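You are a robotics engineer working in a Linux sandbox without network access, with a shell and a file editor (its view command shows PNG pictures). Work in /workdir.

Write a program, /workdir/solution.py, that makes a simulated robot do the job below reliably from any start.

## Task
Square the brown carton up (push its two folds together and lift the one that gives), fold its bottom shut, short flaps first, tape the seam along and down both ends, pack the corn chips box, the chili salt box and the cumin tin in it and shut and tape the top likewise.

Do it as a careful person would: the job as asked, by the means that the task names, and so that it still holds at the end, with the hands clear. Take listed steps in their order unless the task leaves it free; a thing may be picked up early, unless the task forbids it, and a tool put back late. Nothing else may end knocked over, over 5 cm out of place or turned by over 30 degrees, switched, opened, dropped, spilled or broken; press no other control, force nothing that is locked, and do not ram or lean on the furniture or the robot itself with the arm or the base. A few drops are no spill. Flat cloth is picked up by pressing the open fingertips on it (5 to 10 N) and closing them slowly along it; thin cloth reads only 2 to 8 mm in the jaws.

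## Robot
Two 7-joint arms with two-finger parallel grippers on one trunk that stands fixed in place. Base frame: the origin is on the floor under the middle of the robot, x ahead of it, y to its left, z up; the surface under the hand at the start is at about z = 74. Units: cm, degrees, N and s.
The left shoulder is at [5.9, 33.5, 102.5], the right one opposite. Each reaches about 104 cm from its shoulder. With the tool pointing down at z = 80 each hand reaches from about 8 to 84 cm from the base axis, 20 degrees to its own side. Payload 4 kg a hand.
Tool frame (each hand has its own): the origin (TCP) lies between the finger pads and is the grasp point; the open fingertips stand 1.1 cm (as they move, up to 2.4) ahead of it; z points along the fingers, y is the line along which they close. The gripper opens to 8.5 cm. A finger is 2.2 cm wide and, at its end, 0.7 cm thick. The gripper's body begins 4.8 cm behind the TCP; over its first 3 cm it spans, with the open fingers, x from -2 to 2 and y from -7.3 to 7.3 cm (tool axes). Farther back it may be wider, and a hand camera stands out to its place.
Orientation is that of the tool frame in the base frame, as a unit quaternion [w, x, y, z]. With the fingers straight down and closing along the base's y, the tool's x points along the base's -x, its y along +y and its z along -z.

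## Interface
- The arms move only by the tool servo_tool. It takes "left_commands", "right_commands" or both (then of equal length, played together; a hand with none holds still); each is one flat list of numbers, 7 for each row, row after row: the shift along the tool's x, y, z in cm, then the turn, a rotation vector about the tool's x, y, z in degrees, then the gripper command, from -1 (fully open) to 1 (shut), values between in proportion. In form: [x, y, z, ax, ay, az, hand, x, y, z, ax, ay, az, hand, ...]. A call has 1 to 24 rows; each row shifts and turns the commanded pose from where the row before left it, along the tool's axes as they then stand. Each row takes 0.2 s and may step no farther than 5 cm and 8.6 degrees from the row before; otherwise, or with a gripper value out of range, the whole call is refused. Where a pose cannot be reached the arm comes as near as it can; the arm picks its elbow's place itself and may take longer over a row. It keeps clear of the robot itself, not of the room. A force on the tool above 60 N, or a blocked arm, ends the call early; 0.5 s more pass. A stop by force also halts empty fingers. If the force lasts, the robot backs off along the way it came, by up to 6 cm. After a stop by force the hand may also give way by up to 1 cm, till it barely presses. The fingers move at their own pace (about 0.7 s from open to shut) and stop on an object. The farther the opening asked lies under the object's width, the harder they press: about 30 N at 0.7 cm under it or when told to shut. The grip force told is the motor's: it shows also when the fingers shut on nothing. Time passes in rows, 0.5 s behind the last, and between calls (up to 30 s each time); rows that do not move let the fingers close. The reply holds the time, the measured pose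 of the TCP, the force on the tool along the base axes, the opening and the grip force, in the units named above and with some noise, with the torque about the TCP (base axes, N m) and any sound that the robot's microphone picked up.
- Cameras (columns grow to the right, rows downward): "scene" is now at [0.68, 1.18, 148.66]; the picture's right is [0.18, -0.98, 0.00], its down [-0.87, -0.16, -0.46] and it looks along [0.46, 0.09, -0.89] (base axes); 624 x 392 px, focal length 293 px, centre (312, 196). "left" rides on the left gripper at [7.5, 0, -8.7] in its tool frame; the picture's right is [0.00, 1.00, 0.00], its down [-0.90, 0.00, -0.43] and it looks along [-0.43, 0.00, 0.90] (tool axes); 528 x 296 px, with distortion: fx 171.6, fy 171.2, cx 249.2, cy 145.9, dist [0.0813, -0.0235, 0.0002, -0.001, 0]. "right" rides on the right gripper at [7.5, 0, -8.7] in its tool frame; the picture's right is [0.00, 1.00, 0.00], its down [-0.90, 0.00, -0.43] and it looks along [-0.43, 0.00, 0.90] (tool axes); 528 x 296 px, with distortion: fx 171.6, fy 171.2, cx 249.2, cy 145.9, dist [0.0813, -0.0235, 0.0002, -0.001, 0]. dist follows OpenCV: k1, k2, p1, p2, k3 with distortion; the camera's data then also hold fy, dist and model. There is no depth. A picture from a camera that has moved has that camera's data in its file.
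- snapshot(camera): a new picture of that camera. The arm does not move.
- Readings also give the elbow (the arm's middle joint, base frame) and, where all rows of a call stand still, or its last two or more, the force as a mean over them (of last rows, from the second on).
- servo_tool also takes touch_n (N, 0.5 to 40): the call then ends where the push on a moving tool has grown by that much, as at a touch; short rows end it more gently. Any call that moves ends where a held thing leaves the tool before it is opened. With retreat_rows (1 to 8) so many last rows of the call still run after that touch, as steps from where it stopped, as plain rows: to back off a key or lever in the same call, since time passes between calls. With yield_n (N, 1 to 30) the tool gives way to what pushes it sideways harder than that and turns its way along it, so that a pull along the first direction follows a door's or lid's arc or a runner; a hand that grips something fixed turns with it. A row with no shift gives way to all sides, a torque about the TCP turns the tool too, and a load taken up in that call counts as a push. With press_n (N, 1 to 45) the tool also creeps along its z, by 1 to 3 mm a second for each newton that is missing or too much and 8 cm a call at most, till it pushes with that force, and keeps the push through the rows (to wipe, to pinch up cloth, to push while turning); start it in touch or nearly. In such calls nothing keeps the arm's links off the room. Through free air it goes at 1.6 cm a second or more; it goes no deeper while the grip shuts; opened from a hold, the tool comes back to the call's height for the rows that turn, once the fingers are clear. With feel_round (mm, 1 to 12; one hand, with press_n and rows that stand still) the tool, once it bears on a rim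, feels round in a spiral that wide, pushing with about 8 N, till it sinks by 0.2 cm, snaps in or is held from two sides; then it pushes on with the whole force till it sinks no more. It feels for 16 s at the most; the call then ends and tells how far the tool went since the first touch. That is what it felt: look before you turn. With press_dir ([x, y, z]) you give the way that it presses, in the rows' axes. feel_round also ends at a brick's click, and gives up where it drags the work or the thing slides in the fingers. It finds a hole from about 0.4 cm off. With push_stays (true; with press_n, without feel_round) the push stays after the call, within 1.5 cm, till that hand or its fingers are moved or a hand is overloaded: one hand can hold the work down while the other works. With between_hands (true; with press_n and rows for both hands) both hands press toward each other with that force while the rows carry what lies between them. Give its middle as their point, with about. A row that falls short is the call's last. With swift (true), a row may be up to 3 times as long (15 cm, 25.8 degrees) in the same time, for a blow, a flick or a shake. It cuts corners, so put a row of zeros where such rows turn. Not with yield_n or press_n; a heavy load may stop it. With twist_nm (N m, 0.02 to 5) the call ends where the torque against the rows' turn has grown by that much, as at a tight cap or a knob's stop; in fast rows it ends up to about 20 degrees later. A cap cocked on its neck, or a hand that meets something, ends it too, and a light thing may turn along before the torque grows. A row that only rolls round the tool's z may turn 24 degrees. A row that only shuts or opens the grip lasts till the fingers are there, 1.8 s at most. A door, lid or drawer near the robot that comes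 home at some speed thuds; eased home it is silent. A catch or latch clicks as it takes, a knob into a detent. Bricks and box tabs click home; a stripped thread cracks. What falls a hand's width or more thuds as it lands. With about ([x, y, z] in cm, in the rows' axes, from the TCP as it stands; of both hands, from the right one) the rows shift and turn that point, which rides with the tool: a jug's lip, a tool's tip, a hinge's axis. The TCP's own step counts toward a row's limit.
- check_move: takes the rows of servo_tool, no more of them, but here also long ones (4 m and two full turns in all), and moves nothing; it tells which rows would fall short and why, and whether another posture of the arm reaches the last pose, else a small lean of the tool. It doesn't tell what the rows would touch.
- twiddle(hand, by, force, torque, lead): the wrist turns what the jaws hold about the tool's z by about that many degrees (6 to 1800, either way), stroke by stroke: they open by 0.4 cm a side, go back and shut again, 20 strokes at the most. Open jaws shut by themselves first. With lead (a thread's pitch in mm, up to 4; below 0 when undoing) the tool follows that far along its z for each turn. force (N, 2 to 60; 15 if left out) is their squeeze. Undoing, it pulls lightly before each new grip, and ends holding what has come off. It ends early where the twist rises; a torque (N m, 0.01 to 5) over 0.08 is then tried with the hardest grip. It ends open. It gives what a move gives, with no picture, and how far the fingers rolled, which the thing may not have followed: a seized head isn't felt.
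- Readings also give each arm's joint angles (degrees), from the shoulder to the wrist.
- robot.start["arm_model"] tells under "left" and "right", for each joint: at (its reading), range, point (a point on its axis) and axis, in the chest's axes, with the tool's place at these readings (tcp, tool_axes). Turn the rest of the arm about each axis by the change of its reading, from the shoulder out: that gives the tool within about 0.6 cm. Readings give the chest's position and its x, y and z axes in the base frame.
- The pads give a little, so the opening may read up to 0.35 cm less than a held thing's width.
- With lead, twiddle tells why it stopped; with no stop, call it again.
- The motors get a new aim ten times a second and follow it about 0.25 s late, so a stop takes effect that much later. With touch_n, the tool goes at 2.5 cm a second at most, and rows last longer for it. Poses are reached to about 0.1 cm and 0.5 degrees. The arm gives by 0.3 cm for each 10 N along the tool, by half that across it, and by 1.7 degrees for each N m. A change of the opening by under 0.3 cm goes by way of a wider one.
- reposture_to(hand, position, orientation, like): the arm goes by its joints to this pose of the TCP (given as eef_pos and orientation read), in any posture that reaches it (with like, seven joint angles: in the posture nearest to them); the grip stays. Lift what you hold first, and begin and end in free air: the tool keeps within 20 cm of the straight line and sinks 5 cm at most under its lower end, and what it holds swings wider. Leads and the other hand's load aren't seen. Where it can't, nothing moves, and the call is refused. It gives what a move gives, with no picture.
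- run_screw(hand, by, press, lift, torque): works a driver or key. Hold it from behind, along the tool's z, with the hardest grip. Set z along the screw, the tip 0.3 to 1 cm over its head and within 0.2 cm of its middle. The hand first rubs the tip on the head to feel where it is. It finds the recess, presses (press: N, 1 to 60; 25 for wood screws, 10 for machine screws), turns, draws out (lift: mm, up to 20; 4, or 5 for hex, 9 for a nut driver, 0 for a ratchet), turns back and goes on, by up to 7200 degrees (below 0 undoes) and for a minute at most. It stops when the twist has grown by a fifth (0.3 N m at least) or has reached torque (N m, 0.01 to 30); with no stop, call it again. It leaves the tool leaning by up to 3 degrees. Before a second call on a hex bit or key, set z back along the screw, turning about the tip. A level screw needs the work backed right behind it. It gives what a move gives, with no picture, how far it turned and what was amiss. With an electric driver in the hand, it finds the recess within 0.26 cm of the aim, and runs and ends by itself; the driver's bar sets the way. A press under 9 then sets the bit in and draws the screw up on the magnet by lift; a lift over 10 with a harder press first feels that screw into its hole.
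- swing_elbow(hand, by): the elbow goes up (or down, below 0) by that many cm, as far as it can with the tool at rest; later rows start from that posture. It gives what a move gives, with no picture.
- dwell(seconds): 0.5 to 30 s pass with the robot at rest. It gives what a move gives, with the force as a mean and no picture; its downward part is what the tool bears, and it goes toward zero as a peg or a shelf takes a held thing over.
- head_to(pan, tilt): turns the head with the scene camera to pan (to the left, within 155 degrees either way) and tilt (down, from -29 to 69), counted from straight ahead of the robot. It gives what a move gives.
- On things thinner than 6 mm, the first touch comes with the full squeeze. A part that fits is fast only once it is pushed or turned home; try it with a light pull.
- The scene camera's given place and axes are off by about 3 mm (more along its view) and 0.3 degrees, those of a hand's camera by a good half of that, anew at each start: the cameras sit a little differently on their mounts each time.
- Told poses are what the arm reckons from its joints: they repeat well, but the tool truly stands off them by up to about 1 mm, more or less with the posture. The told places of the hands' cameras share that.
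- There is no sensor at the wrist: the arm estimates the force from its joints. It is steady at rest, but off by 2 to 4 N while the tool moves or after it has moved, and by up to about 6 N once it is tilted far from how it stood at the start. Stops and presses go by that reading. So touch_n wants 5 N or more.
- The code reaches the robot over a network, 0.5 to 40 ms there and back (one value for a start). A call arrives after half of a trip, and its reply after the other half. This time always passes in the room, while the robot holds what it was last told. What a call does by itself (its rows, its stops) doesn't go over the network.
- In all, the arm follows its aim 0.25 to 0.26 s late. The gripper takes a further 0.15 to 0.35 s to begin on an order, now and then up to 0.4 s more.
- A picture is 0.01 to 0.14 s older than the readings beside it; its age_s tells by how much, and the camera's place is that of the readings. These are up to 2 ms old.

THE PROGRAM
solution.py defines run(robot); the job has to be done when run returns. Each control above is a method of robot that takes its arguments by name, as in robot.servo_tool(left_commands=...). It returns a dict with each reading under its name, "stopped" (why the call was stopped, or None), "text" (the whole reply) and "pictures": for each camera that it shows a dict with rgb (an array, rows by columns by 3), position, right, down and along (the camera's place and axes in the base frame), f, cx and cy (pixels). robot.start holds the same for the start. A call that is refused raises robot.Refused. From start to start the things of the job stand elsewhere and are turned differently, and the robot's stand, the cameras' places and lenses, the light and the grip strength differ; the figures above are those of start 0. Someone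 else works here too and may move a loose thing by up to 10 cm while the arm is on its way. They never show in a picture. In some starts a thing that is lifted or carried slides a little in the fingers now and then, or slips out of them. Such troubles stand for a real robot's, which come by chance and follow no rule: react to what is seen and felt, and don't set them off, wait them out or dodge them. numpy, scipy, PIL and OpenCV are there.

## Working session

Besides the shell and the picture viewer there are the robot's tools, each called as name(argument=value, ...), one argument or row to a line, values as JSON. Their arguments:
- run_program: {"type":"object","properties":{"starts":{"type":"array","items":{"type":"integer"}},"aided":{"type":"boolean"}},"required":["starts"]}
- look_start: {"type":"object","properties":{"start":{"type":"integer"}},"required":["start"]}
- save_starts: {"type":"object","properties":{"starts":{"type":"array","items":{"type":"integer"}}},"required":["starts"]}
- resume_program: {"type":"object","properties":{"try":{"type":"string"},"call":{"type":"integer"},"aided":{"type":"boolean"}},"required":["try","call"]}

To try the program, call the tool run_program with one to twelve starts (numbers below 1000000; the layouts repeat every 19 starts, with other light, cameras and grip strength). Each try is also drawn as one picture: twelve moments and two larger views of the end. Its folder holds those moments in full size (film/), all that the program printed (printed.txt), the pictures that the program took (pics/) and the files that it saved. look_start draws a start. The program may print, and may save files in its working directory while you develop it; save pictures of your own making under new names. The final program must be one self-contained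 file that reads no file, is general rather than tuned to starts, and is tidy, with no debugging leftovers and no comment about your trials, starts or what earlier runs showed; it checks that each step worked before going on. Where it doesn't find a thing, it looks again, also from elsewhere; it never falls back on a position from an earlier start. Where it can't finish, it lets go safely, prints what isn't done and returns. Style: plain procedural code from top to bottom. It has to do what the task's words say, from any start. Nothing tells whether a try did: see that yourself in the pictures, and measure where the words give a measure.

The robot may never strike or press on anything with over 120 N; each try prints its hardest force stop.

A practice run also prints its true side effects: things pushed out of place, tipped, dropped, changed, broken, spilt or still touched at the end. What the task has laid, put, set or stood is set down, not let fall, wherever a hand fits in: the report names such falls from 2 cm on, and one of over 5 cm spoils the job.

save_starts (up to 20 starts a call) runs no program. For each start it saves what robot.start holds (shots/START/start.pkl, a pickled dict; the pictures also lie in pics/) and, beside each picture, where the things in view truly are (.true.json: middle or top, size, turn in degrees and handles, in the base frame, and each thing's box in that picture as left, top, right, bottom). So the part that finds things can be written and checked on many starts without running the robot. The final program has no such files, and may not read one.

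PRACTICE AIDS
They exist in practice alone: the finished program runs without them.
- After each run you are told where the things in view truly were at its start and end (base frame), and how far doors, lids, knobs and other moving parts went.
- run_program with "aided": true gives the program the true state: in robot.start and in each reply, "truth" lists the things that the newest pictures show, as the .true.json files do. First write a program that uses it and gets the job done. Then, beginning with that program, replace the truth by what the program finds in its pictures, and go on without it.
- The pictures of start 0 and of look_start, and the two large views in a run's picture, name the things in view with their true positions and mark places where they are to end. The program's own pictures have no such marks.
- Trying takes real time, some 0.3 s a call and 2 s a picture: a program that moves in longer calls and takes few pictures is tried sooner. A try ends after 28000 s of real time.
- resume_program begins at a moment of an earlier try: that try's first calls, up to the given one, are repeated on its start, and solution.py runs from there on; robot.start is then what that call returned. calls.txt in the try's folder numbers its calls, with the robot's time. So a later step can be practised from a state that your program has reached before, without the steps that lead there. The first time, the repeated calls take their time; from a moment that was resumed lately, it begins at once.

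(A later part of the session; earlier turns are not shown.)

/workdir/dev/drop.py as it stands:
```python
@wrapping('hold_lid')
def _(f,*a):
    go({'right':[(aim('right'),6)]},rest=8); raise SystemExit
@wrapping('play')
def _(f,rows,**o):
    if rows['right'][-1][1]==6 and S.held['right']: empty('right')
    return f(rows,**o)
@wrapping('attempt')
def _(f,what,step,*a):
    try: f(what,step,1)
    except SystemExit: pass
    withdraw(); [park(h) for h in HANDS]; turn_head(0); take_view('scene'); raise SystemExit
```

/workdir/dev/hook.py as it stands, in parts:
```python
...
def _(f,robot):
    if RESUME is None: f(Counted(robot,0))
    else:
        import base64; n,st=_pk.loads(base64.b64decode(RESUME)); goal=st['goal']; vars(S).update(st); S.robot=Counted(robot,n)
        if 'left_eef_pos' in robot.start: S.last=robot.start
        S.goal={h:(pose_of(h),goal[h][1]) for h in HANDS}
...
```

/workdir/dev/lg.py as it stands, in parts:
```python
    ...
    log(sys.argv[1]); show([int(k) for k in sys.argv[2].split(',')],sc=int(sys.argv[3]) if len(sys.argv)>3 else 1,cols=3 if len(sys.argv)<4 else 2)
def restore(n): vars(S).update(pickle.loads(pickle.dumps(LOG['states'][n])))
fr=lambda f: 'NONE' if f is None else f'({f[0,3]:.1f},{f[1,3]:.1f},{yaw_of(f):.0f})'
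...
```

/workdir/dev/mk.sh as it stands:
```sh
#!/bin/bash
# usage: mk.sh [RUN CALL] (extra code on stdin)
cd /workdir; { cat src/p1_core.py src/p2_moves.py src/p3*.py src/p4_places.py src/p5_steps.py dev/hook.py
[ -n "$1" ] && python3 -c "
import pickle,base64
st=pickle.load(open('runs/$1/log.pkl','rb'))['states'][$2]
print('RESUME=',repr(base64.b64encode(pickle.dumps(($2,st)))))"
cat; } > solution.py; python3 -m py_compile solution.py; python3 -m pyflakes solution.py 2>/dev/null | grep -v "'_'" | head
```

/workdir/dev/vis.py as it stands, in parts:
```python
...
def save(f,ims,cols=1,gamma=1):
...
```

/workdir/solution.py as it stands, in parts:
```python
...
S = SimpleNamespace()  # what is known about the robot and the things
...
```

resume_program(
  try="066_start46",
  call=735,
)

```text
start 46: the program crashed; ended at 1455 s after 0 calls; force stops 0; side effects: none; picture: runs/069_start46/film.png
truly, at the start (base frame, cm): brown carton middle [42.1, -14.5, 74.2], turned -97.0 degrees; corn chips box middle [37.6, 10.8, 76.0], turned -92.0 degrees; brown carton inside top [37.7, -14.0, 81.8], turned -97.0 degrees; chili salt box middle [60.5, 5.3, 75.8], turned 12.0 degrees; cumin tin middle [48.0, 2.6, 75.9], turned 152.0 degrees; brown carton back top flap middle [49.1, -30.5, 75.1], turned to 0.0 degrees (shut 90.0, open 0.0); brown carton back wall middle [40.3, -29.4, 75.1], turned to 178.0 degrees (shut 90.0, open 0.0); red tape gun middle [58.7, -51.3, 76.9], turned 3.0 degrees; brown carton front top flap middle [50.9, -15.6, 74.2], turned to 0.0 degrees (shut 90.0, open 0.0); brown carton back bottom flap middle [31.5, -28.4, 75.1], turned to 0.0 degrees (shut 90.0, open 0.0); brown carton left top flap middle [51.0, -12.1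, 74.8], turned to 0.0 degrees (shut 90.0, open 0.0); brown carton left wall middle [42.5, -11.1, 74.8], turned to 2.0 degrees (shut 90.0, open 0.0); brown carton front bottom flap middle [33.3, -13.5, 74.2], turned to 0.0 degrees (shut 90.0, open 0.0); brown carton left bottom flap middle [34.1, -10.0, 74.8], turned to 0.0 degrees (shut 90.0, open 0.0); carton leaflet middle [83.8, -14.6, 87.3], turned -95.0 degrees
truly, at the end (base frame, cm): brown carton middle [46.4, -19.7, 79.2], turned -127.0 degrees; corn chips box middle [40.7, -14.7, 76.3], turned -38.0 degrees; chili salt box middle [42.7, -16.3, 80.1], turned 143.0 degrees; cumin tin middle [37.5, -12.3, 80.2], turned 116.0 degrees; brown carton back top flap middle [36.7, -11.9, 86.8], turned to 50.0 degrees (shut 90.0, open 0.0); brown carton front top flap middle [44.1, -17.9, 86.7], turned to 50.7 degrees (shut 90.0, open 0.0); brown carton right top flap middle [36.1, -20.9, 83.8], turned to 92.0 degrees (shut 90.0, open 0.0); brown carton left top flap middle [44.7, -8.9, 83.7], turned to 92.8 degrees (shut 90.0, open 0.0); brown carton back wall middle [34.4, -10.1, 79.2], turned to 88.4 degrees (shut 90.0, open 0.0); brown carton right wall middle [33.7, -23.9, 79.2], turned to 91.6 degrees (shut 90.0, open 0.0); brown carton front bottom flap middle [43.4, -17.4, 74.2], turned to 90.0 degrees (shut 90.0, open 0.0); brown carton back bottom flap middle [37.4, -12.4, 74.2], turned to 90.0 degrees (shut 90.0, open 0.0); brown carton left bottom flap middle [44.7, -8.9, 74.7], turned to 91.4 degrees (shut 90.0, open 0.0); brown carton right bottom flap middle [36.1, -20.9, 74.5], turned to 89.7 degrees (shut 90.0, open 0.0); carton leaflet middle [83.8, -14.6, 87.3], turned -95.0 degrees
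truly, parts that move: brown carton back top flap turns from 90 (shut) to 0 (open) degrees: 0 at the start, -99.2 to 90.4 on the way, 50 at the end; brown carton back wall turns from 90 (shut) to 0 (open) degrees: 178 at the start, 88.2 to 178 on the way, 88.4 at the end; brown carton front top flap turns from 90 (shut) to 0 (open) degrees: 0 at the start, -97.2 to 90.4 on the way, 50.7 at the end; brown carton back bottom flap turns from 90 (shut) to 0 (open) degrees: 0 at the start, 0 to 90.5 on the way, 90 at the end; brown carton left top flap turns from 90 (shut) to 0 (open) degrees: 0 at the start, 0 to 92.8 on the way, 92.8 at the end; brown carton left wall turns from 90 (shut) to 0 (open) degrees: 2 at the start, 2 to 2 on the way, 2 at the end; brown carton front bottom flap turns from 90 (shut) to 0 (open) degrees: 0 at the start, 0 to 90.4 on the way, 90 at the end; brown carton left bottom flap turns from 90 (shut) to 0 (open) degrees: 0 at the start, 0 to 94.6 on the way, 91.4 at the end
ttt#735 Traceback (most recent call last):
  File "<frozen runpy>", line 203, in _run_module_as_main
  File "<frozen runpy>", line 88, in _run_code
  File "solution.py", line 1968, in run
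    while steps and attempt(*steps[0]):
                    ~~~~~~~^^^^^^^^^^^
  File "solution.py", line 2016, in <lambda>
    f=globals()[name]; globals()[name]=lambda *a,**k: w(f,*a,**k)
                                                      ~^^^^^^^^^^
  File "solution.py", line 2080, in _
    try: f(what,step,1)
         ~^^^^^^^^^^^^^
  File "solution.py", line 2016, in <lambda>
    f=globals()[name]; globals()[name]=lambda *a,**k: w(f,*a,**k)
                                                      ~^^^^^^^^^^
  File "solution.py", line 2055, in _
    try: return f(what,logged,*a)
                ~^^^^^^^^^^^^^^^^
  File "solution.py", line 1947, in attempt
    step()
    ~~~~^^
  File "solution.py", line 2051, in logged
    try: step()
         ~~~~^^
  File "solution.py", line 1894, in tape
    stand_for_sealing(0.1)
    ~~~~~~~~~~~~~~~~~^^^^^
  File "solution.py", line 1778, in stand_for_sealing
    if min(map(mark_of, sealing_plans(S.where['carton']))) < enough:
       ~~~^^^^^^^^^^^^^^^^^^^^^^^^^^^^^^^^^^^^^^^^^^^^^^^^
  File "solution.py", line 1398, in sealing_plans
    yield plan_with(gun_balls(grip), placed(frame, taping_paths(S.stance, grip)), ['carton', 'tape gun'])
          ~~~~~~~~~^^^^^^^^^^^^^^^^^^^^^^^^^^^^^^^^^^^^^^^^^^^^^^^^^^^^^^^^^^^^^^^^^^^^^^^^^^^^^^^^^^^^^^
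  File "solution.py", line 1298, in plan_with
    return plan(paths, skip)
  File "solution.py", line 280, in plan
    found.append(follow(hand, path, skip))
                 ~~~~~~^^^^^^^^^^^^^^^^^^
  File "solution.py", line 268, in follow
    effort = np.abs((track[0] - S.liked.get(hand, joints(hand))) * (1, 1.5, 0.8, 1, 0.5, 0.6, 0.3)).max(-1) / 500
                                ^^^^^^^
AttributeError: 'types.SimpleNamespace' object has no attribute 'liked'
```

```bash
cd /workdir; cat > dev/lastpics.py <<'EOF'
import sys,glob,os,cv2,numpy as np
sys.path.insert(0,'dev'); from vis import save
ims=[]
for r in sys.argv[1:]:
    f=sorted(glob.glob(f'runs/{r}*/pics/*scene.png'),key=lambda f:int(os.path.basename(f).split('_')[0]))[-1]
    ims.append(cv2.resize(cv2.imread(f)[60:330,150:500,::-1],None,fx=2,fy=2,interpolation=cv2.INTER_CUBIC))
save('view/a.png',ims,min(3,len(ims)))
EOF
python3 dev/lastpics.py 068 069
```

```text
Traceback (most recent call last):
  File "/workdir/dev/lastpics.py", line 5, in <module>
    f=sorted(glob.glob(f'runs/{r}*/pics/*scene.png'),key=lambda f:int(os.path.basename(f).split('_')[0]))[-1]
      ~~~~~~~~~~~~~~~~~~~~~~~~~~~~~~~~~~~~~~~~~~~~~~~~~~~~~~~~~~~~~~~~~~~~~~~~~~~~~~~~~~~~~~~~~~~~~~~~~~~^^^^
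IndexError: list index out of range
```

View /workdir/view/a.png

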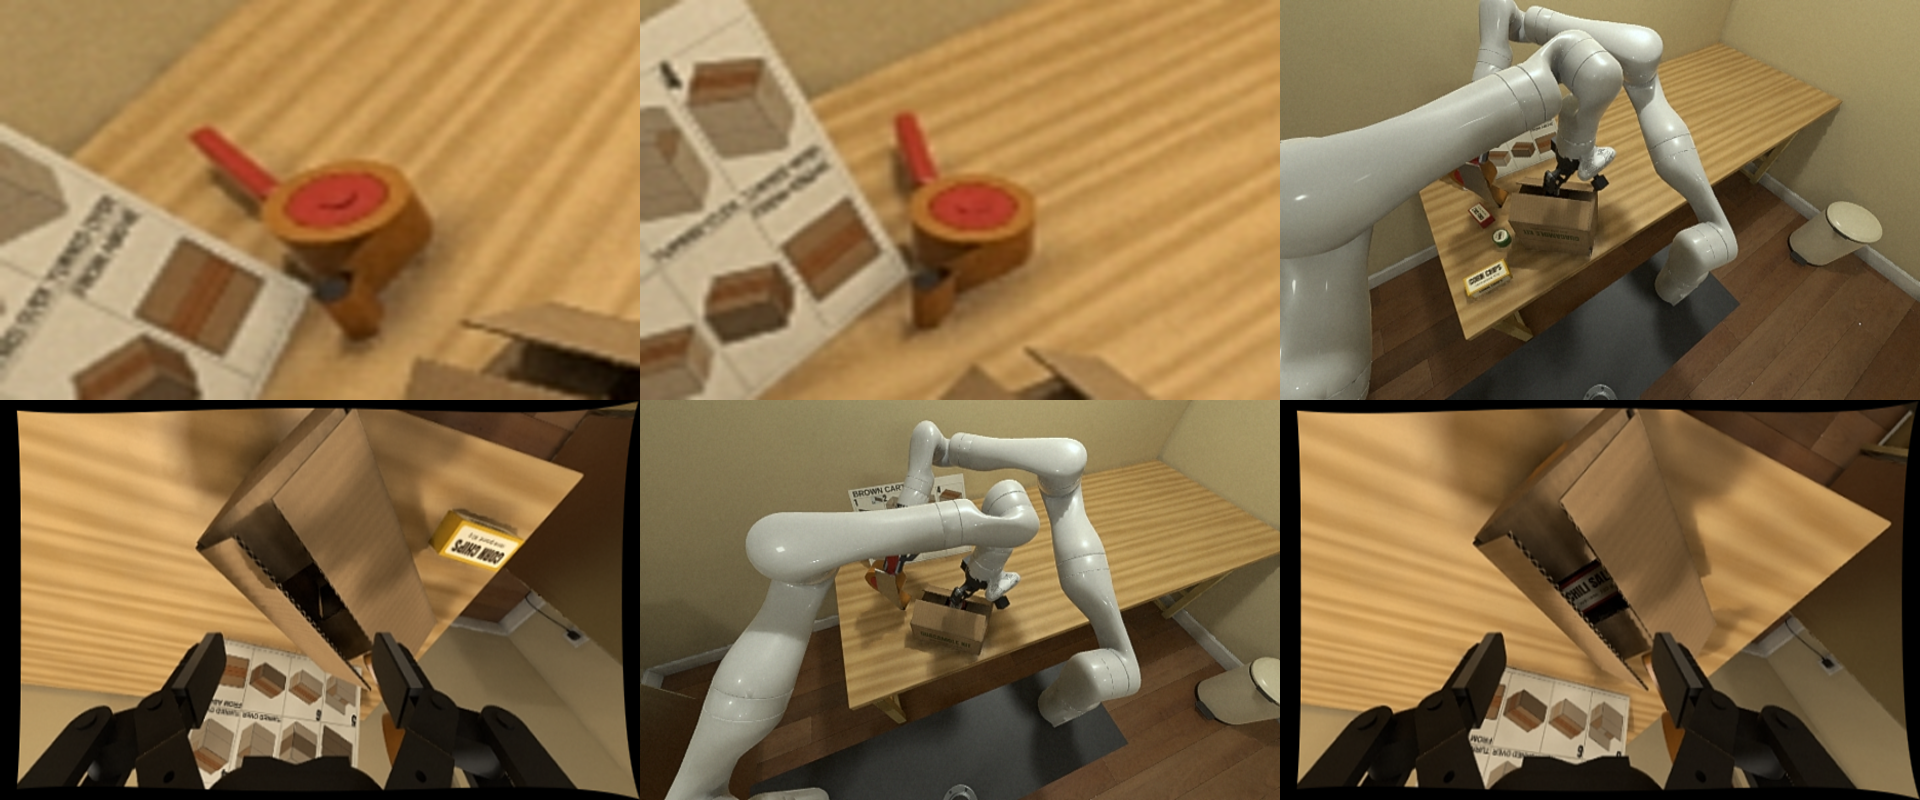

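```bash
cd /workdir; sed -i "s/goal=st\['goal'\]; vars(S).update(st);/goal=st['goal']; S.liked={}; vars(S).update(st);/" dev/hook.py; sed -i "s/^def restore(n): vars/def restore(n): S.liked={}; vars/" dev/lg.py; dev/mk.sh 066_start46 181 < dev/drop.py; grep -c "S.liked={}" solution.py
```

```text
1
```

resume_program(
  try="066_start46",
  call=181,
)

```text
start 46: the program ran to its end; ended at 450 s after 36 calls; force stops 0; side effects: tape gun on the floor; picture: runs/070_start46/film.png
truly, at the start (base frame, cm): brown carton middle [42.1, -14.5, 74.2], turned -97.0 degrees; corn chips box middle [37.6, 10.8, 76.0], turned -92.0 degrees; brown carton inside top [37.7, -14.0, 81.8], turned -97.0 degrees; chili salt box middle [60.5, 5.3, 75.8], turned 12.0 degrees; cumin tin middle [48.0, 2.6, 75.9], turned 152.0 degrees; brown carton back top flap middle [49.1, -30.5, 75.1], turned to 0.0 degrees (shut 90.0, open 0.0); brown carton back wall middle [40.3, -29.4, 75.1], turned to 178.0 degrees (shut 90.0, open 0.0); red tape gun middle [58.7, -51.3, 76.9], turned 3.0 degrees; brown carton front top flap middle [50.9, -15.6, 74.2], turned to 0.0 degrees (shut 90.0, open 0.0); brown carton back bottom flap middle [31.5, -28.4, 75.1], turned to 0.0 degrees (shut 90.0, open 0.0); brown carton left top flap middle [51.0, -12.1, 74.8], turned to 0.0 degrees (shut 90.0, open 0.0); brown carton left wall middle [42.5, -11.1, 74.8], turned to 2.0 degrees (shut 90.0, open 0.0); brown carton front bottom flap middle [33.3, -13.5, 74.2], turned to 0.0 degrees (shut 90.0, open 0.0); brown carton left bottom flap middle [34.1, -10.0, 74.8], turned to 0.0 degrees (shut 90.0, open 0.0); carton leaflet middle [83.8, -14.6, 87.3], turned -95.0 degrees
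truly, at the end (base frame, cm): brown carton middle [34.3, -10.7, 86.6], turned -132.0 degrees; corn chips box middle [37.6, 10.8, 76.0], turned -92.0 degrees; chili salt box middle [60.5, 5.3, 75.8], turned 12.0 degrees; cumin tin middle [48.0, 2.6, 75.9], turned 152.0 degrees; brown carton back bottom flap middle [43.3, -19.0, 94.0], turned to 53.3 degrees (shut 90.0, open 0.0); brown carton right bottom flap middle [35.0, -21.3, 91.2], turned to 91.3 degrees (shut 90.0, open 0.0); brown carton right wall middle [32.4, -24.1, 86.6], turned to 89.7 degrees (shut 90.0, open 0.0); brown carton back wall middle [45.6, -21.1, 86.6], turned to 90.3 degrees (shut 90.0, open 0.0); brown carton front bottom flap middle [36.5, -12.7, 94.0], turned to 53.2 degrees (shut 90.0, open 0.0); brown carton left bottom flap middle [44.9, -10.4, 91.0], turned to 94.6 degrees (shut 90.0, open 0.0); brown carton right top flap middle [32.4, -24.1, 78.2], turned to 0.0 degrees (shut 90.0, open 0.0); brown carton back top flap middle [45.5, -21.0, 77.8], turned to 1.3 degrees (shut 90.0, open 0.0)
truly, parts that move: brown carton back top flap turns from 90 (shut) to 0 (open) degrees: 0 at the start, 0 to 1.3 on the way, 1.3 at the end; brown carton back wall turns from 90 (shut) to 0 (open) degrees: 178 at the start, 89.6 to 178 on the way, 90.3 at the end; brown carton front top flap turns from 90 (shut) to 0 (open) degrees: 0 at the start, 0 to 1.1 on the way, 1.1 at the end; brown carton back bottom flap turns from 90 (shut) to 0 (open) degrees: 0 at the start, 0 to 53.3 on the way, 53.3 at the end; brown carton left top flap turns from 90 (shut) to 0 (open) degrees: 0 at the start, 0 to 0.8 on the way, 0.8 at the end; brown carton left wall turns from 90 (shut) to 0 (open) degrees: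 2 at the start, 2 to 90.4 on the way, 89.7 at the end; brown carton front bottom flap turns from 90 (shut) to 0 (open) degrees: 0 at the start, 0 to 53.3 on the way, 53.2 at the end; brown carton left bottom flap turns from 90 (shut) to 0 (open) degrees: 0 at the start, 0 to 94.6 on the way, 94.6 at the end
ttb#181    THUD #206
```

```bash
cd /workdir && wc -l src/*.py && cat src/p1_core.py
```

```text
  523 src/p1_core.py
  212 src/p2_moves.py
  345 src/p3_seeing.py
  163 src/p3z_finding.py
  229 src/p4_places.py
  501 src/p5_steps.py
 1973 total
"""Square up a flat carton, tape its bottom, pack three goods and tape its top.

Poses are 4 x 4 matrices, in cm and degrees. A path is a list of (pose, jaw opening).
The carton's frame has its origin on the table under its middle, x along its length, z up.
"""
from contextlib import contextmanager
from functools import partial
from itertools import chain
from types import SimpleNamespace

import cv2
import numpy as np
from scipy.spatial.transform import Rotation

HANDS = ('left', 'right')
SIDE = {'left': -1, 'right': 1}
X, Y, Z = np.eye(3)
TABLE_Z = 74.0
OPEN = 8.5
GOOD = 0.6  # a plan with this mark is good enough
NO_LOAD = np.zeros((0, 4))

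S = SimpleNamespace()  # what is known about the robot and the things


class Failed(Exception):
    """A step did not work."""


# ---------------------------------------------------------------- geometry

def sind(angle):
    return np.sin(np.radians(angle))


def cosd(angle):
    return np.cos(np.radians(angle))


def wrap(angle, period=360):
    return (angle + period / 2) % period - period / 2


def unit(v):
    return np.asarray(v, float) / np.linalg.norm(v)


def shift(x, y, z):
    pose = np.eye(4)
    pose[:3, 3] = x, y, z
    return pose


def turn(axis, angle):
    pose = np.eye(4)
    pose[:3, :3] = Rotation.from_rotvec(axis * angle, degrees=True).as_matrix()
    return pose


def on_table(x, y, yaw):
    return shift(x, y, TABLE_Z) @ turn(Z, yaw)


def yaw_of(pose):
    return np.degrees(np.arctan2(pose[1, 0], pose[0, 0]))


def moved(pose, points):
    return np.asarray(points, float) @ pose[:3, :3].T + pose[:3, 3]


def tool_pose(point, target, z, x):
    """The pose with these z and x axes that brings a point of the tool to the target."""
    z = unit(z)
    x = unit(x - z * (x @ z))
    pose = np.eye(4)
    pose[:3, :3] = np.column_stack([x, np.cross(z, x), z])
    pose[:3, 3] = target - pose[:3, :3] @ point
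    return pose


def difference(a, b):
    """The shift and the rotation vector, in the axes of pose a, that lead to pose b."""
    d = np.linalg.inv(a) @ b
    return d[:3, 3], Rotation.from_matrix(d[:3, :3]).as_rotvec(degrees=True)


def apart(a, b):
    """Distance and angle between two poses."""
    return tuple(np.linalg.norm(d) for d in difference(a, b))


def alike(a, b, distance=2, angle=6):
    return np.all(np.less(apart(a, b), (distance, angle)))


def placed(frame, paths):
    return {hand: [(frame @ pose, jaws) for pose, jaws in path] for hand, path in paths.items()}


def both(make, arguments):
    """Paths for both hands, from a function of the hand's side and further arguments."""
    return {hand: [make(SIDE[hand], *a) for a in arguments] for hand in HANDS}


def subdivide(paths, step, angle):
    """Cut the hands' paths into equally many short pieces; a shorter path waits at its end."""
    fine = {hand: [path[0]] for hand, path in paths.items()}
    for i in range(1, max(map(len, paths.values()))):
        ends = {hand: path[min(i, len(path) - 1)] for hand, path in paths.items()}
        legs = {hand: difference(fine[hand][-1][0], ends[hand][0]) for hand in paths}
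        need = max(max(np.linalg.norm(d) / step, np.linalg.norm(r) / angle) for d, r in legs.values())
        count = max(1, int(np.ceil(need - 1e-6)))
        for hand, (d, r) in legs.items():
            start = fine[hand][-1][0]
            fine[hand] += [(start @ shift(*d * k / count) @ turn(r, k / count), ends[hand][1])
                           for k in range(1, count + 1)]
    return fine


# ---------------------------------------------------------------- the arms' shape and reach

def tip_z(jaws):
    """How far the fingertips stand ahead of the grasp point."""
    return np.interp(jaws, [0, 2, 4, 6, 8.5], [2.4, 2.35, 2.15, 1.8, 1.1])


def read_arm(hand, start):
    model = start['arm_model'][hand]
    chest = shift(*start['chest position'])
    chest[:3, :3] = np.transpose(start['chest axes'])
    points = moved(chest, model['point'])
    axes = np.array([unit(chest[:3, :3] @ axis) for axis in model['axis']])
    twists = np.zeros((7, 4, 4))
    twists[:, :3, :3] = np.cross(np.eye(3), axes[:, None])
    twists[:, :3, 3] = np.cross(points, axes)
    tool_axes = np.array(model['tool_axes'])
    low, high = np.transpose(model['range'])
    return SimpleNamespace(at=np.array(model['at']), low=low, high=high, points=points, axes=axes, twists=twists,
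                           tool=chest @ tool_pose(np.zeros(3), model['tcp'], tool_axes[2], tool_axes[0]))


def forward(hand, q):
    """Tool poses, joint points and joint axes for an array of postures."""
    arm = S.arm[hand]
    a = np.radians(q - arm.at)[..., None, None]
    links = np.eye(4) + np.sin(a) * arm.twists + (1 - np.cos(a)) * (arm.twists @ arm.twists)
    for i in range(1, 7):
        links[..., i, :, :] = links[..., i - 1, :, :] @ links[..., i, :, :]
    points = (links[..., :3, :3] @ arm.points[..., None])[..., 0] + links[..., :3, 3]
    axes = (links[..., :3, :3] @ arm.axes[..., None])[..., 0]
    return links[..., 6, :, :] @ arm.tool, points, axes


def step_toward(hand, q, target):
    """The least joint motion toward a pose, as the servo makes it, and the error before it."""
    tool, points, axes = forward(hand, q)
    twist = np.cross(tool[:, :3, :3], target[:3, :3], axis=-2).sum(-1) / 2
    error = np.hstack([target[:3, 3] - tool[:, :3, 3], 20 * twist])
    jacobian = np.concatenate([np.cross(axes, tool[:, None, :3, 3] - points), 20 * axes], -1)
    normal = jacobian.transpose(0, 2, 1) @ jacobian + 0.3 * np.eye(6)
    change = (jacobian @ np.linalg.solve(normal, error[..., None]))[..., 0]
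    change /= np.maximum(1, np.abs(change).max(-1, keepdims=True) / 0.6)
    return q + np.degrees(change), np.abs(tool - target).max((1, 2))


def joint_margin(hand, q):
    return np.minimum(q - S.arm[hand].low, S.arm[hand].high - q).min(-1)


def postures(hand, pose):
    """Many different sets of joint angles that bring the tool to a pose."""
    q = np.random.default_rng(0).uniform(S.arm[hand].low, S.arm[hand].high, (240, 7))
    for _ in range(22):
        q, error = step_toward(hand, q, pose)
    q = wrap(q)
    return q[(error < 0.02) & (joint_margin(hand, q) > 2)]


def hand_balls(jaws):
    """Balls (x, y, z, radius) that fill the gripper, its camera and the wrist."""
    finger = [(0, jaws / 2, tip_z(jaws) - 1, 1.0), (0, jaws / 2 + 0.6, tip_z(jaws) - 3, 1.3),
              (0, 2.0 + 0.42 * jaws, tip_z(jaws) - 5.6, 1.9), (0, 4.4 + 0.13 * jaws, -7, 2.0),
              (5.7, 2.4, -15.7, 3.0)]
    body = [(0, 0, -8, 3.2), (0, 0, -12, 4.0), (-3.8, 0, -10, 2.4), (8.2, 0, -9.7, 2.4),
            (0, 0, -18, 4.5), (0, 0, -24, 5.0)]
    return np.array(finger + [(x, -y, z, r) for x, y, z, r in finger] + body)


def arm_balls(hand, q, jaws):
    """Balls that fill the arm, the hand and its load, for postures [time, choice, joint]."""
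    tool, points, _ = forward(hand, q)
    local = np.array([np.vstack([hand_balls(w), S.load[hand]]) for w in jaws])[:, None]
    ends = local[..., :3] @ tool[..., :3, :3].swapaxes(-1, -2) + tool[..., None, :3, 3]
    shares = np.array([[1, 0, 0], [1, 0, 0], [.7, .3, 0], [.45, .55, 0], [.22, .78, 0], [0, 1, 0],
                       [0, .75, .25], [0, .5, .5], [0, .25, .75], [0, 0, 1]])
    links = shares @ points[..., [1, 3, 5], :]
    links[..., 0, 2] -= 13
    return np.concatenate([links, ends], -2), np.r_[6.5, 7, 6.5, 6.5, 6.5, 7.5, 6.5, 6, 5.5, 6, local[0, 0, :, 3]]


def ball_gap(a, radii_a, b, radii_b):
    square = (a * a).sum(-1)[..., :, None] + (b * b).sum(-1)[..., None, :] - 2 * a @ b.swapaxes(-1, -2)
    return (np.sqrt(np.maximum(square, 0)) - radii_a[:, None] - radii_b).min((-1, -2))


def obstacles(skip):
    """Boxes (pose, half size) for the robot's trunk, the bounds of the work space and the things."""
    wall = shift(170, 0, 100) if S.table is None else S.table @ shift(0, 180, 0) @ turn(Z, 90)
    boxes = [(shift(-2, 0, 80), (8, 8, 80)), (shift(0, 153, 100), (200, 100, 100)),
             (wall, (100, 300, 100)), (shift(-122, 0, 100), (100, 200, 100))]
    for name, pose in S.where.items():
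        if name not in skip:
            boxes += [(pose @ shift(*np.add(low, high) / 2), np.subtract(high, low) / 2)
                      for low, high in S.shape[name]]
    return boxes


def box_gap(balls, radii, skip):
    gap = np.inf
    for pose, half in obstacles(skip):
        outside = np.maximum(np.abs((balls - pose[:3, 3]) @ pose[:3, :3]) - half, 0)
        gap = np.minimum(gap, (np.sqrt(np.einsum('...i,...i', outside, outside)) - radii).min(-1))
    return gap


def own_gap(balls, radii):
    """How far an arm's wrist and hand stay from its upper part."""
    return ball_gap(balls[..., :6, :], radii[:6], balls[..., 9:, :], radii[9:])


def free_room(balls, radii, skip=()):
    """How far an arm's balls stay from the table, the obstacles and the arm's own upper part."""
    return np.min([(balls[..., 2] - radii).min(-1) - TABLE_Z + 0.6, box_gap(balls, radii, skip),
                   own_gap(balls, radii)], axis=0)


def hand_room(waypoint, skip):
    balls = hand_balls(waypoint[1])
    return box_gap(moved(waypoint[0], balls[:, :3]), balls[:, 3], skip)


def other(hand):
    return HANDS[1 - HANDS.index(hand)]


def resting_balls(hand):
    return arm_balls(hand, joints(hand)[None, None], [S.goal[hand][1]])


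def follow(hand, path, skip):
    """Postures from which the arm gets through a fine path, each with a mark from 0 (barely) to 1 (easily)."""
    track = [postures(hand, path[0][0])]
    for pose, _ in path[1:]:
        q, error = step_toward(hand, step_toward(hand, track[-1], pose)[0], pose)
        good = (error < 0.3) & (joint_margin(hand, q) > 1) & (np.abs(q - track[-1]).max(-1) < 25)
        track = [t[good] for t in track + [q]]
        if not good.any():
            return None
    track = np.array(track)
    if track.size == 0:
        return None
    balls, radii = arm_balls(hand, track, [jaws for _, jaws in path])
    marks = np.minimum([joint_margin(hand, track).min(0) / 15,
                        free_room(balls[..., :10, :], radii[:10], set(skip) - {'carton'}).min(0) / 4,
                        own_gap(balls, radii).min(0) / 3,
                        np.full(len(track[0]), box_gap(balls[:, 0, 10:], radii[10:], skip).min() / 1.5)], 1.3)
    effort = np.abs((track[0] - S.liked.get(hand, joints(hand))) * (1, 1.5, 0.8, 1, 0.5, 0.6, 0.3)).max(-1) / 500
    mark, liking = np.minimum(marks.min(0), 1), marks.mean(0) / 2 - effort
    best = [i for i in np.argsort(-mark - liking) if mark[i] > 0][:20]
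    if not best or (balls[:, 0, 10:, 2] - radii[10:]).min() < TABLE_Z - 0.6:
        return None
    return SimpleNamespace(q=track[0, best], mark=mark[best], liking=liking[best], balls=balls[:, best], radii=radii)


def plan(paths, skip=()):
    """Start postures for the hands' paths, the best first, and their mark; None if there are none."""
    found = []
    for hand, path in subdivide(paths, 3.0, 7.0).items():
        found.append(follow(hand, path, skip))
        if not found[-1]:
            return None
    a, b = found[0], found[-1]
    mark, liking = a.mark, a.liking
    if len(found) == 2:
        if ball_gap(a.balls[:, 0, 10:], a.radii[10:], b.balls[:, 0, 10:], b.radii[10:]).min() < 0:
            return None
        gap = np.array([np.minimum(ball_gap(a.balls[:, [i], :10], a.radii[:10], b.balls, b.radii),
                                   ball_gap(a.balls[:, [i]], a.radii, b.balls[:, :, :10], b.radii[:10])).min(0)
                        for i in range(len(a.q))])
        mark, liking = np.minimum(np.minimum.outer(a.mark, b.mark), gap / 3), np.add.outer(a.liking, b.liking) / 2
    ranked = [index for index in sorted(np.ndindex(mark.shape), key=lambda i: -mark[i] - liking[i]) if mark[index] > 0]
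    if not ranked:
        return None
    starts = []
    for index in ranked:
        q = np.array([arm.q[i] for arm, i in zip(found, index)])
        if len(starts) < 6 and all(np.abs(q - earlier).max() > 30 for earlier in starts):
            starts.append(q)
    return SimpleNamespace(starts=[dict(zip(paths, q)) for q in starts], paths=paths, mark=mark.max(),
                           rank=(mark + liking).max(), swept=(a.balls[:, 0], a.radii))


def best_plan(options, skip=(), enough=0.9):
    """The best plan for one of several alternative paths, with that alternative's key, or None."""
    best = None
    for key, paths in options.items():
        found = plan(paths, skip)
        if found and (best is None or found.rank > best.rank):
            best, found.key = found, key
            if best.mark >= enough:
                break
    return best


def mark_of(found):
    return found.mark if found else 0


def detours(hand, start, goal):
    """Batches of postures to pass by: first those above the direct way or near it, then ever wilder ones."""
    def near(spread):
        return start + S.random.uniform(-0.1, 1.1, (120, 1)) * (goal - start) + S.random.normal(0, spread, (120, 7))

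    above = []
    for share in np.linspace(0, 1, 7):
        q = (start + share * (goal - start))[None]
        pose = forward(hand, q)[0][0]
        for _ in range(7):
            pose = shift(0, 0, 4) @ pose
            q = step_toward(hand, step_toward(hand, q, pose)[0], pose)[0]
            above.append(q)
    yield np.vstack([*above, near(8), near(15)])
    yield from map(near, (25, 40, 40, 60, 60, 90))


def route(hand, goal, jaws):
    """Postures that lead from the present one to the goal clear of everything, or None."""
    start, arm, rest = joints(hand), S.arm[hand], resting_balls(other(hand))
    shares = np.linspace(0, 1, 21)[:, None, None]

    def room(q):
        balls, radii = arm_balls(hand, q, [jaws] * len(q))
        return np.minimum(free_room(balls, radii), ball_gap(balls, radii, *rest) - 1.5)

    def clear(a, b):
        q = a + shares * (b - a)
        wanted = np.minimum(5, np.minimum(first + np.abs(q - start).max(-1) / 10,
                                          last + np.abs(q - goal).max(-1) / 10) - 0.7)
        return (room(q) > wanted).all(0)

    first, last = room(np.array([[start, goal]]))[0]
    if last < -1.5:
        return None
    if clear(start[None], goal[None])[0]:
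        return [goal]
    reached, leading = [], []
    for via in detours(hand, start, goal):
        via = np.clip(via, arm.low + 6, arm.high - 6)
        via = via[room(via[None])[0] > 5]
        if len(via):
            reached += list(via[clear(start[None], via)])
            leading += list(via[clear(via, goal[None])])
        if reached and leading:
            ways = np.array([(start, a, b, goal) for a in reached[:100] for b in leading[:100]])
            heights = forward(hand, ways)[0][..., 2, 3]
            ways = ways[np.argsort(np.abs(np.diff(ways, axis=1)).max(-1).sum(-1) + 2 * heights.sum(-1))[:200]]
            good = clear(ways[:, 1], ways[:, 2])
            if good.any():
                return ways[good.argmax(), 1:]
    return None


# ---------------------------------------------------------------- moving

def pose_of(hand):
    w, x, y, z = S.last[hand + '_orientation']
    pose = shift(*S.last[hand + '_eef_pos'])
    pose[:3, :3] = Rotation.from_quat([x, y, z, w]).as_matrix()
    return pose


def aim(hand):
    """The pose that the hand was last told."""
    return S.goal[hand][0]


def joints(hand):
    return np.array(S.last[hand + '_joint angles'], float)


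def force(hand):
    return np.array(S.last[hand + '_force'], float)


def width(hand):
    return S.last[hand + '_grip_width']


def wait(seconds):
    S.last = S.robot.dwell(seconds=seconds)


def empty(hand):
    S.held[hand], S.load[hand] = None, NO_LOAD


def check_loads():
    for hand, name in S.held.items():
        if name and width(hand) < 1.2:
            empty(hand)
            raise Failed(f'the {name} has slipped from the {hand} hand')


def halted():
    """After a stop, the hands go on from where they are."""
    S.goal = {hand: (pose_of(hand), S.goal[hand][1]) for hand in HANDS}
    wait(1)


def play(rows, **options):
    """Send up to 24 fine steps for both hands."""
    for hand, path in rows.items():
        numbers = []
        for (before, _), (pose, jaws) in zip([S.goal[hand], *path], path):
            numbers += [*np.concatenate(difference(before, pose)), np.clip(1 - 2 * jaws / OPEN, -1, 1)]
        options[hand + '_commands'] = [float(n) for n in numbers]
    S.last = S.robot.servo_tool(**options)
    S.goal = {hand: path[-1] for hand, path in rows.items()}
    S.heard += [line for line in S.last['text'].split('\n') if line.startswith('heard')]
    trouble = S.last['stopped'] or ('a pose is out of reach' if 'out of reach' in S.last['text'] else None)
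    if trouble:
        halted()
    check_loads()
    return trouble


def go(paths, step=3.0, rest=0, **options):
    """Move along the paths, at most `step` cm a row, and stand still for `rest` rows."""
    paths = {hand: list(paths.get(hand, [S.goal[hand]])) for hand in HANDS}
    for _ in range(12):
        fine = subdivide({hand: [S.goal[hand]] + path for hand, path in paths.items()}, step, min(7, 1 + 3 * step))
        fine = {hand: path[1:] + path[-1:] * rest for hand, path in fine.items()}
        for first in range(0, len(fine['left']), 24):
            trouble = play({hand: path[first:first + 24] for hand, path in fine.items()}, **options)
            if trouble:
                break
        else:
            return
        if 'left the tool' not in trouble:
            break
        off = [sum(apart(aim(hand), pose)[0] for hand, (pose, _) in zip(HANDS, row))
               for row in zip(*(fine[hand][first:first + 24] for hand in HANDS))]
        paths = {hand: path[first + int(np.argmin(off)):] for hand, path in fine.items()}
    raise Failed(trouble)


def descend(paths):
    """Move toward the work, and stop at anything that is in the way."""
    go(paths, 0.5, 2, touch_n=14)


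def reposture(hand, pose, q):
    x, y, z, w = Rotation.from_matrix(pose[:3, :3]).as_quat().tolist()
    S.last = S.robot.reposture_to(hand=hand, position=pose[:3, 3].tolist(), orientation=[w, x, y, z], like=q.tolist())
    S.goal[hand] = (pose, S.goal[hand][1])
    trouble = S.last['stopped']
    if trouble:
        halted()
    check_loads()
    if trouble:
        raise Failed(trouble)


def travel(hand, q, pose, jaws):
    """Bring an arm through free air to a posture and its pose; tells whether there was a way."""
    for _ in range(5):
        stations = route(hand, q, S.goal[hand][1])
        if stations is None:
            return False
        steps, start = [], joints(hand)
        for station in stations:
            count = int(np.ceil(np.abs(station - start).max() / 35))
            steps += [start + (station - start) * k / count for k in range(1, count + 1)]
            start = station
        try:
            for posture in steps[:-1]:
                reposture(hand, forward(hand, posture)[0], posture)
            reposture(hand, pose, q)
        except S.robot.Refused:
            continue
        if jaws != S.goal[hand][1]:
            go({hand: [(pose, jaws)]}, rest=3)
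        return True
    return False


def park(hand):
    """Lift a hand to its own side, where it hides nothing and is in nobody's way."""
    spots = [tool_pose(np.zeros(3), (x, -SIDE[hand] * y - 8, z), -Z, turn(Z, yaw)[:3, 0])
             for x, y, z in ((36, 42, 106), (40, 38, 114)) for yaw in (0, 90, 180, 270)]
    if any(apart(aim(hand), pose)[0] < 1 for pose in spots):
        return
    plans = filter(None, (plan({hand: [(pose, S.goal[hand][1])]}) for pose in spots))
    if not any(travel(hand, p.starts[0][hand], *p.paths[hand][0]) for p in sorted(plans, key=lambda p: -p.rank)):
        raise Failed(f'the {hand} arm finds no way to its side')


def take_up(chosen):
    """Bring the arms to the start of planned paths, moving one aside if it bars the other's way."""
    hands = list(chosen.paths)
    if len(hands) == 1 and ball_gap(*chosen.swept, *resting_balls(other(hands[0]))).min() < 5:
        park(other(hands[0]))
    for aside in (None, *HANDS):
        if aside:
            park(aside)
        for start in chosen.starts:
            waiting = hands
            for _ in hands:
                waiting = [hand for hand in waiting if not travel(hand, start[hand], *chosen.paths[hand][0])]
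            if not waiting:
                return
    raise Failed('the arms find no way to their places')
```

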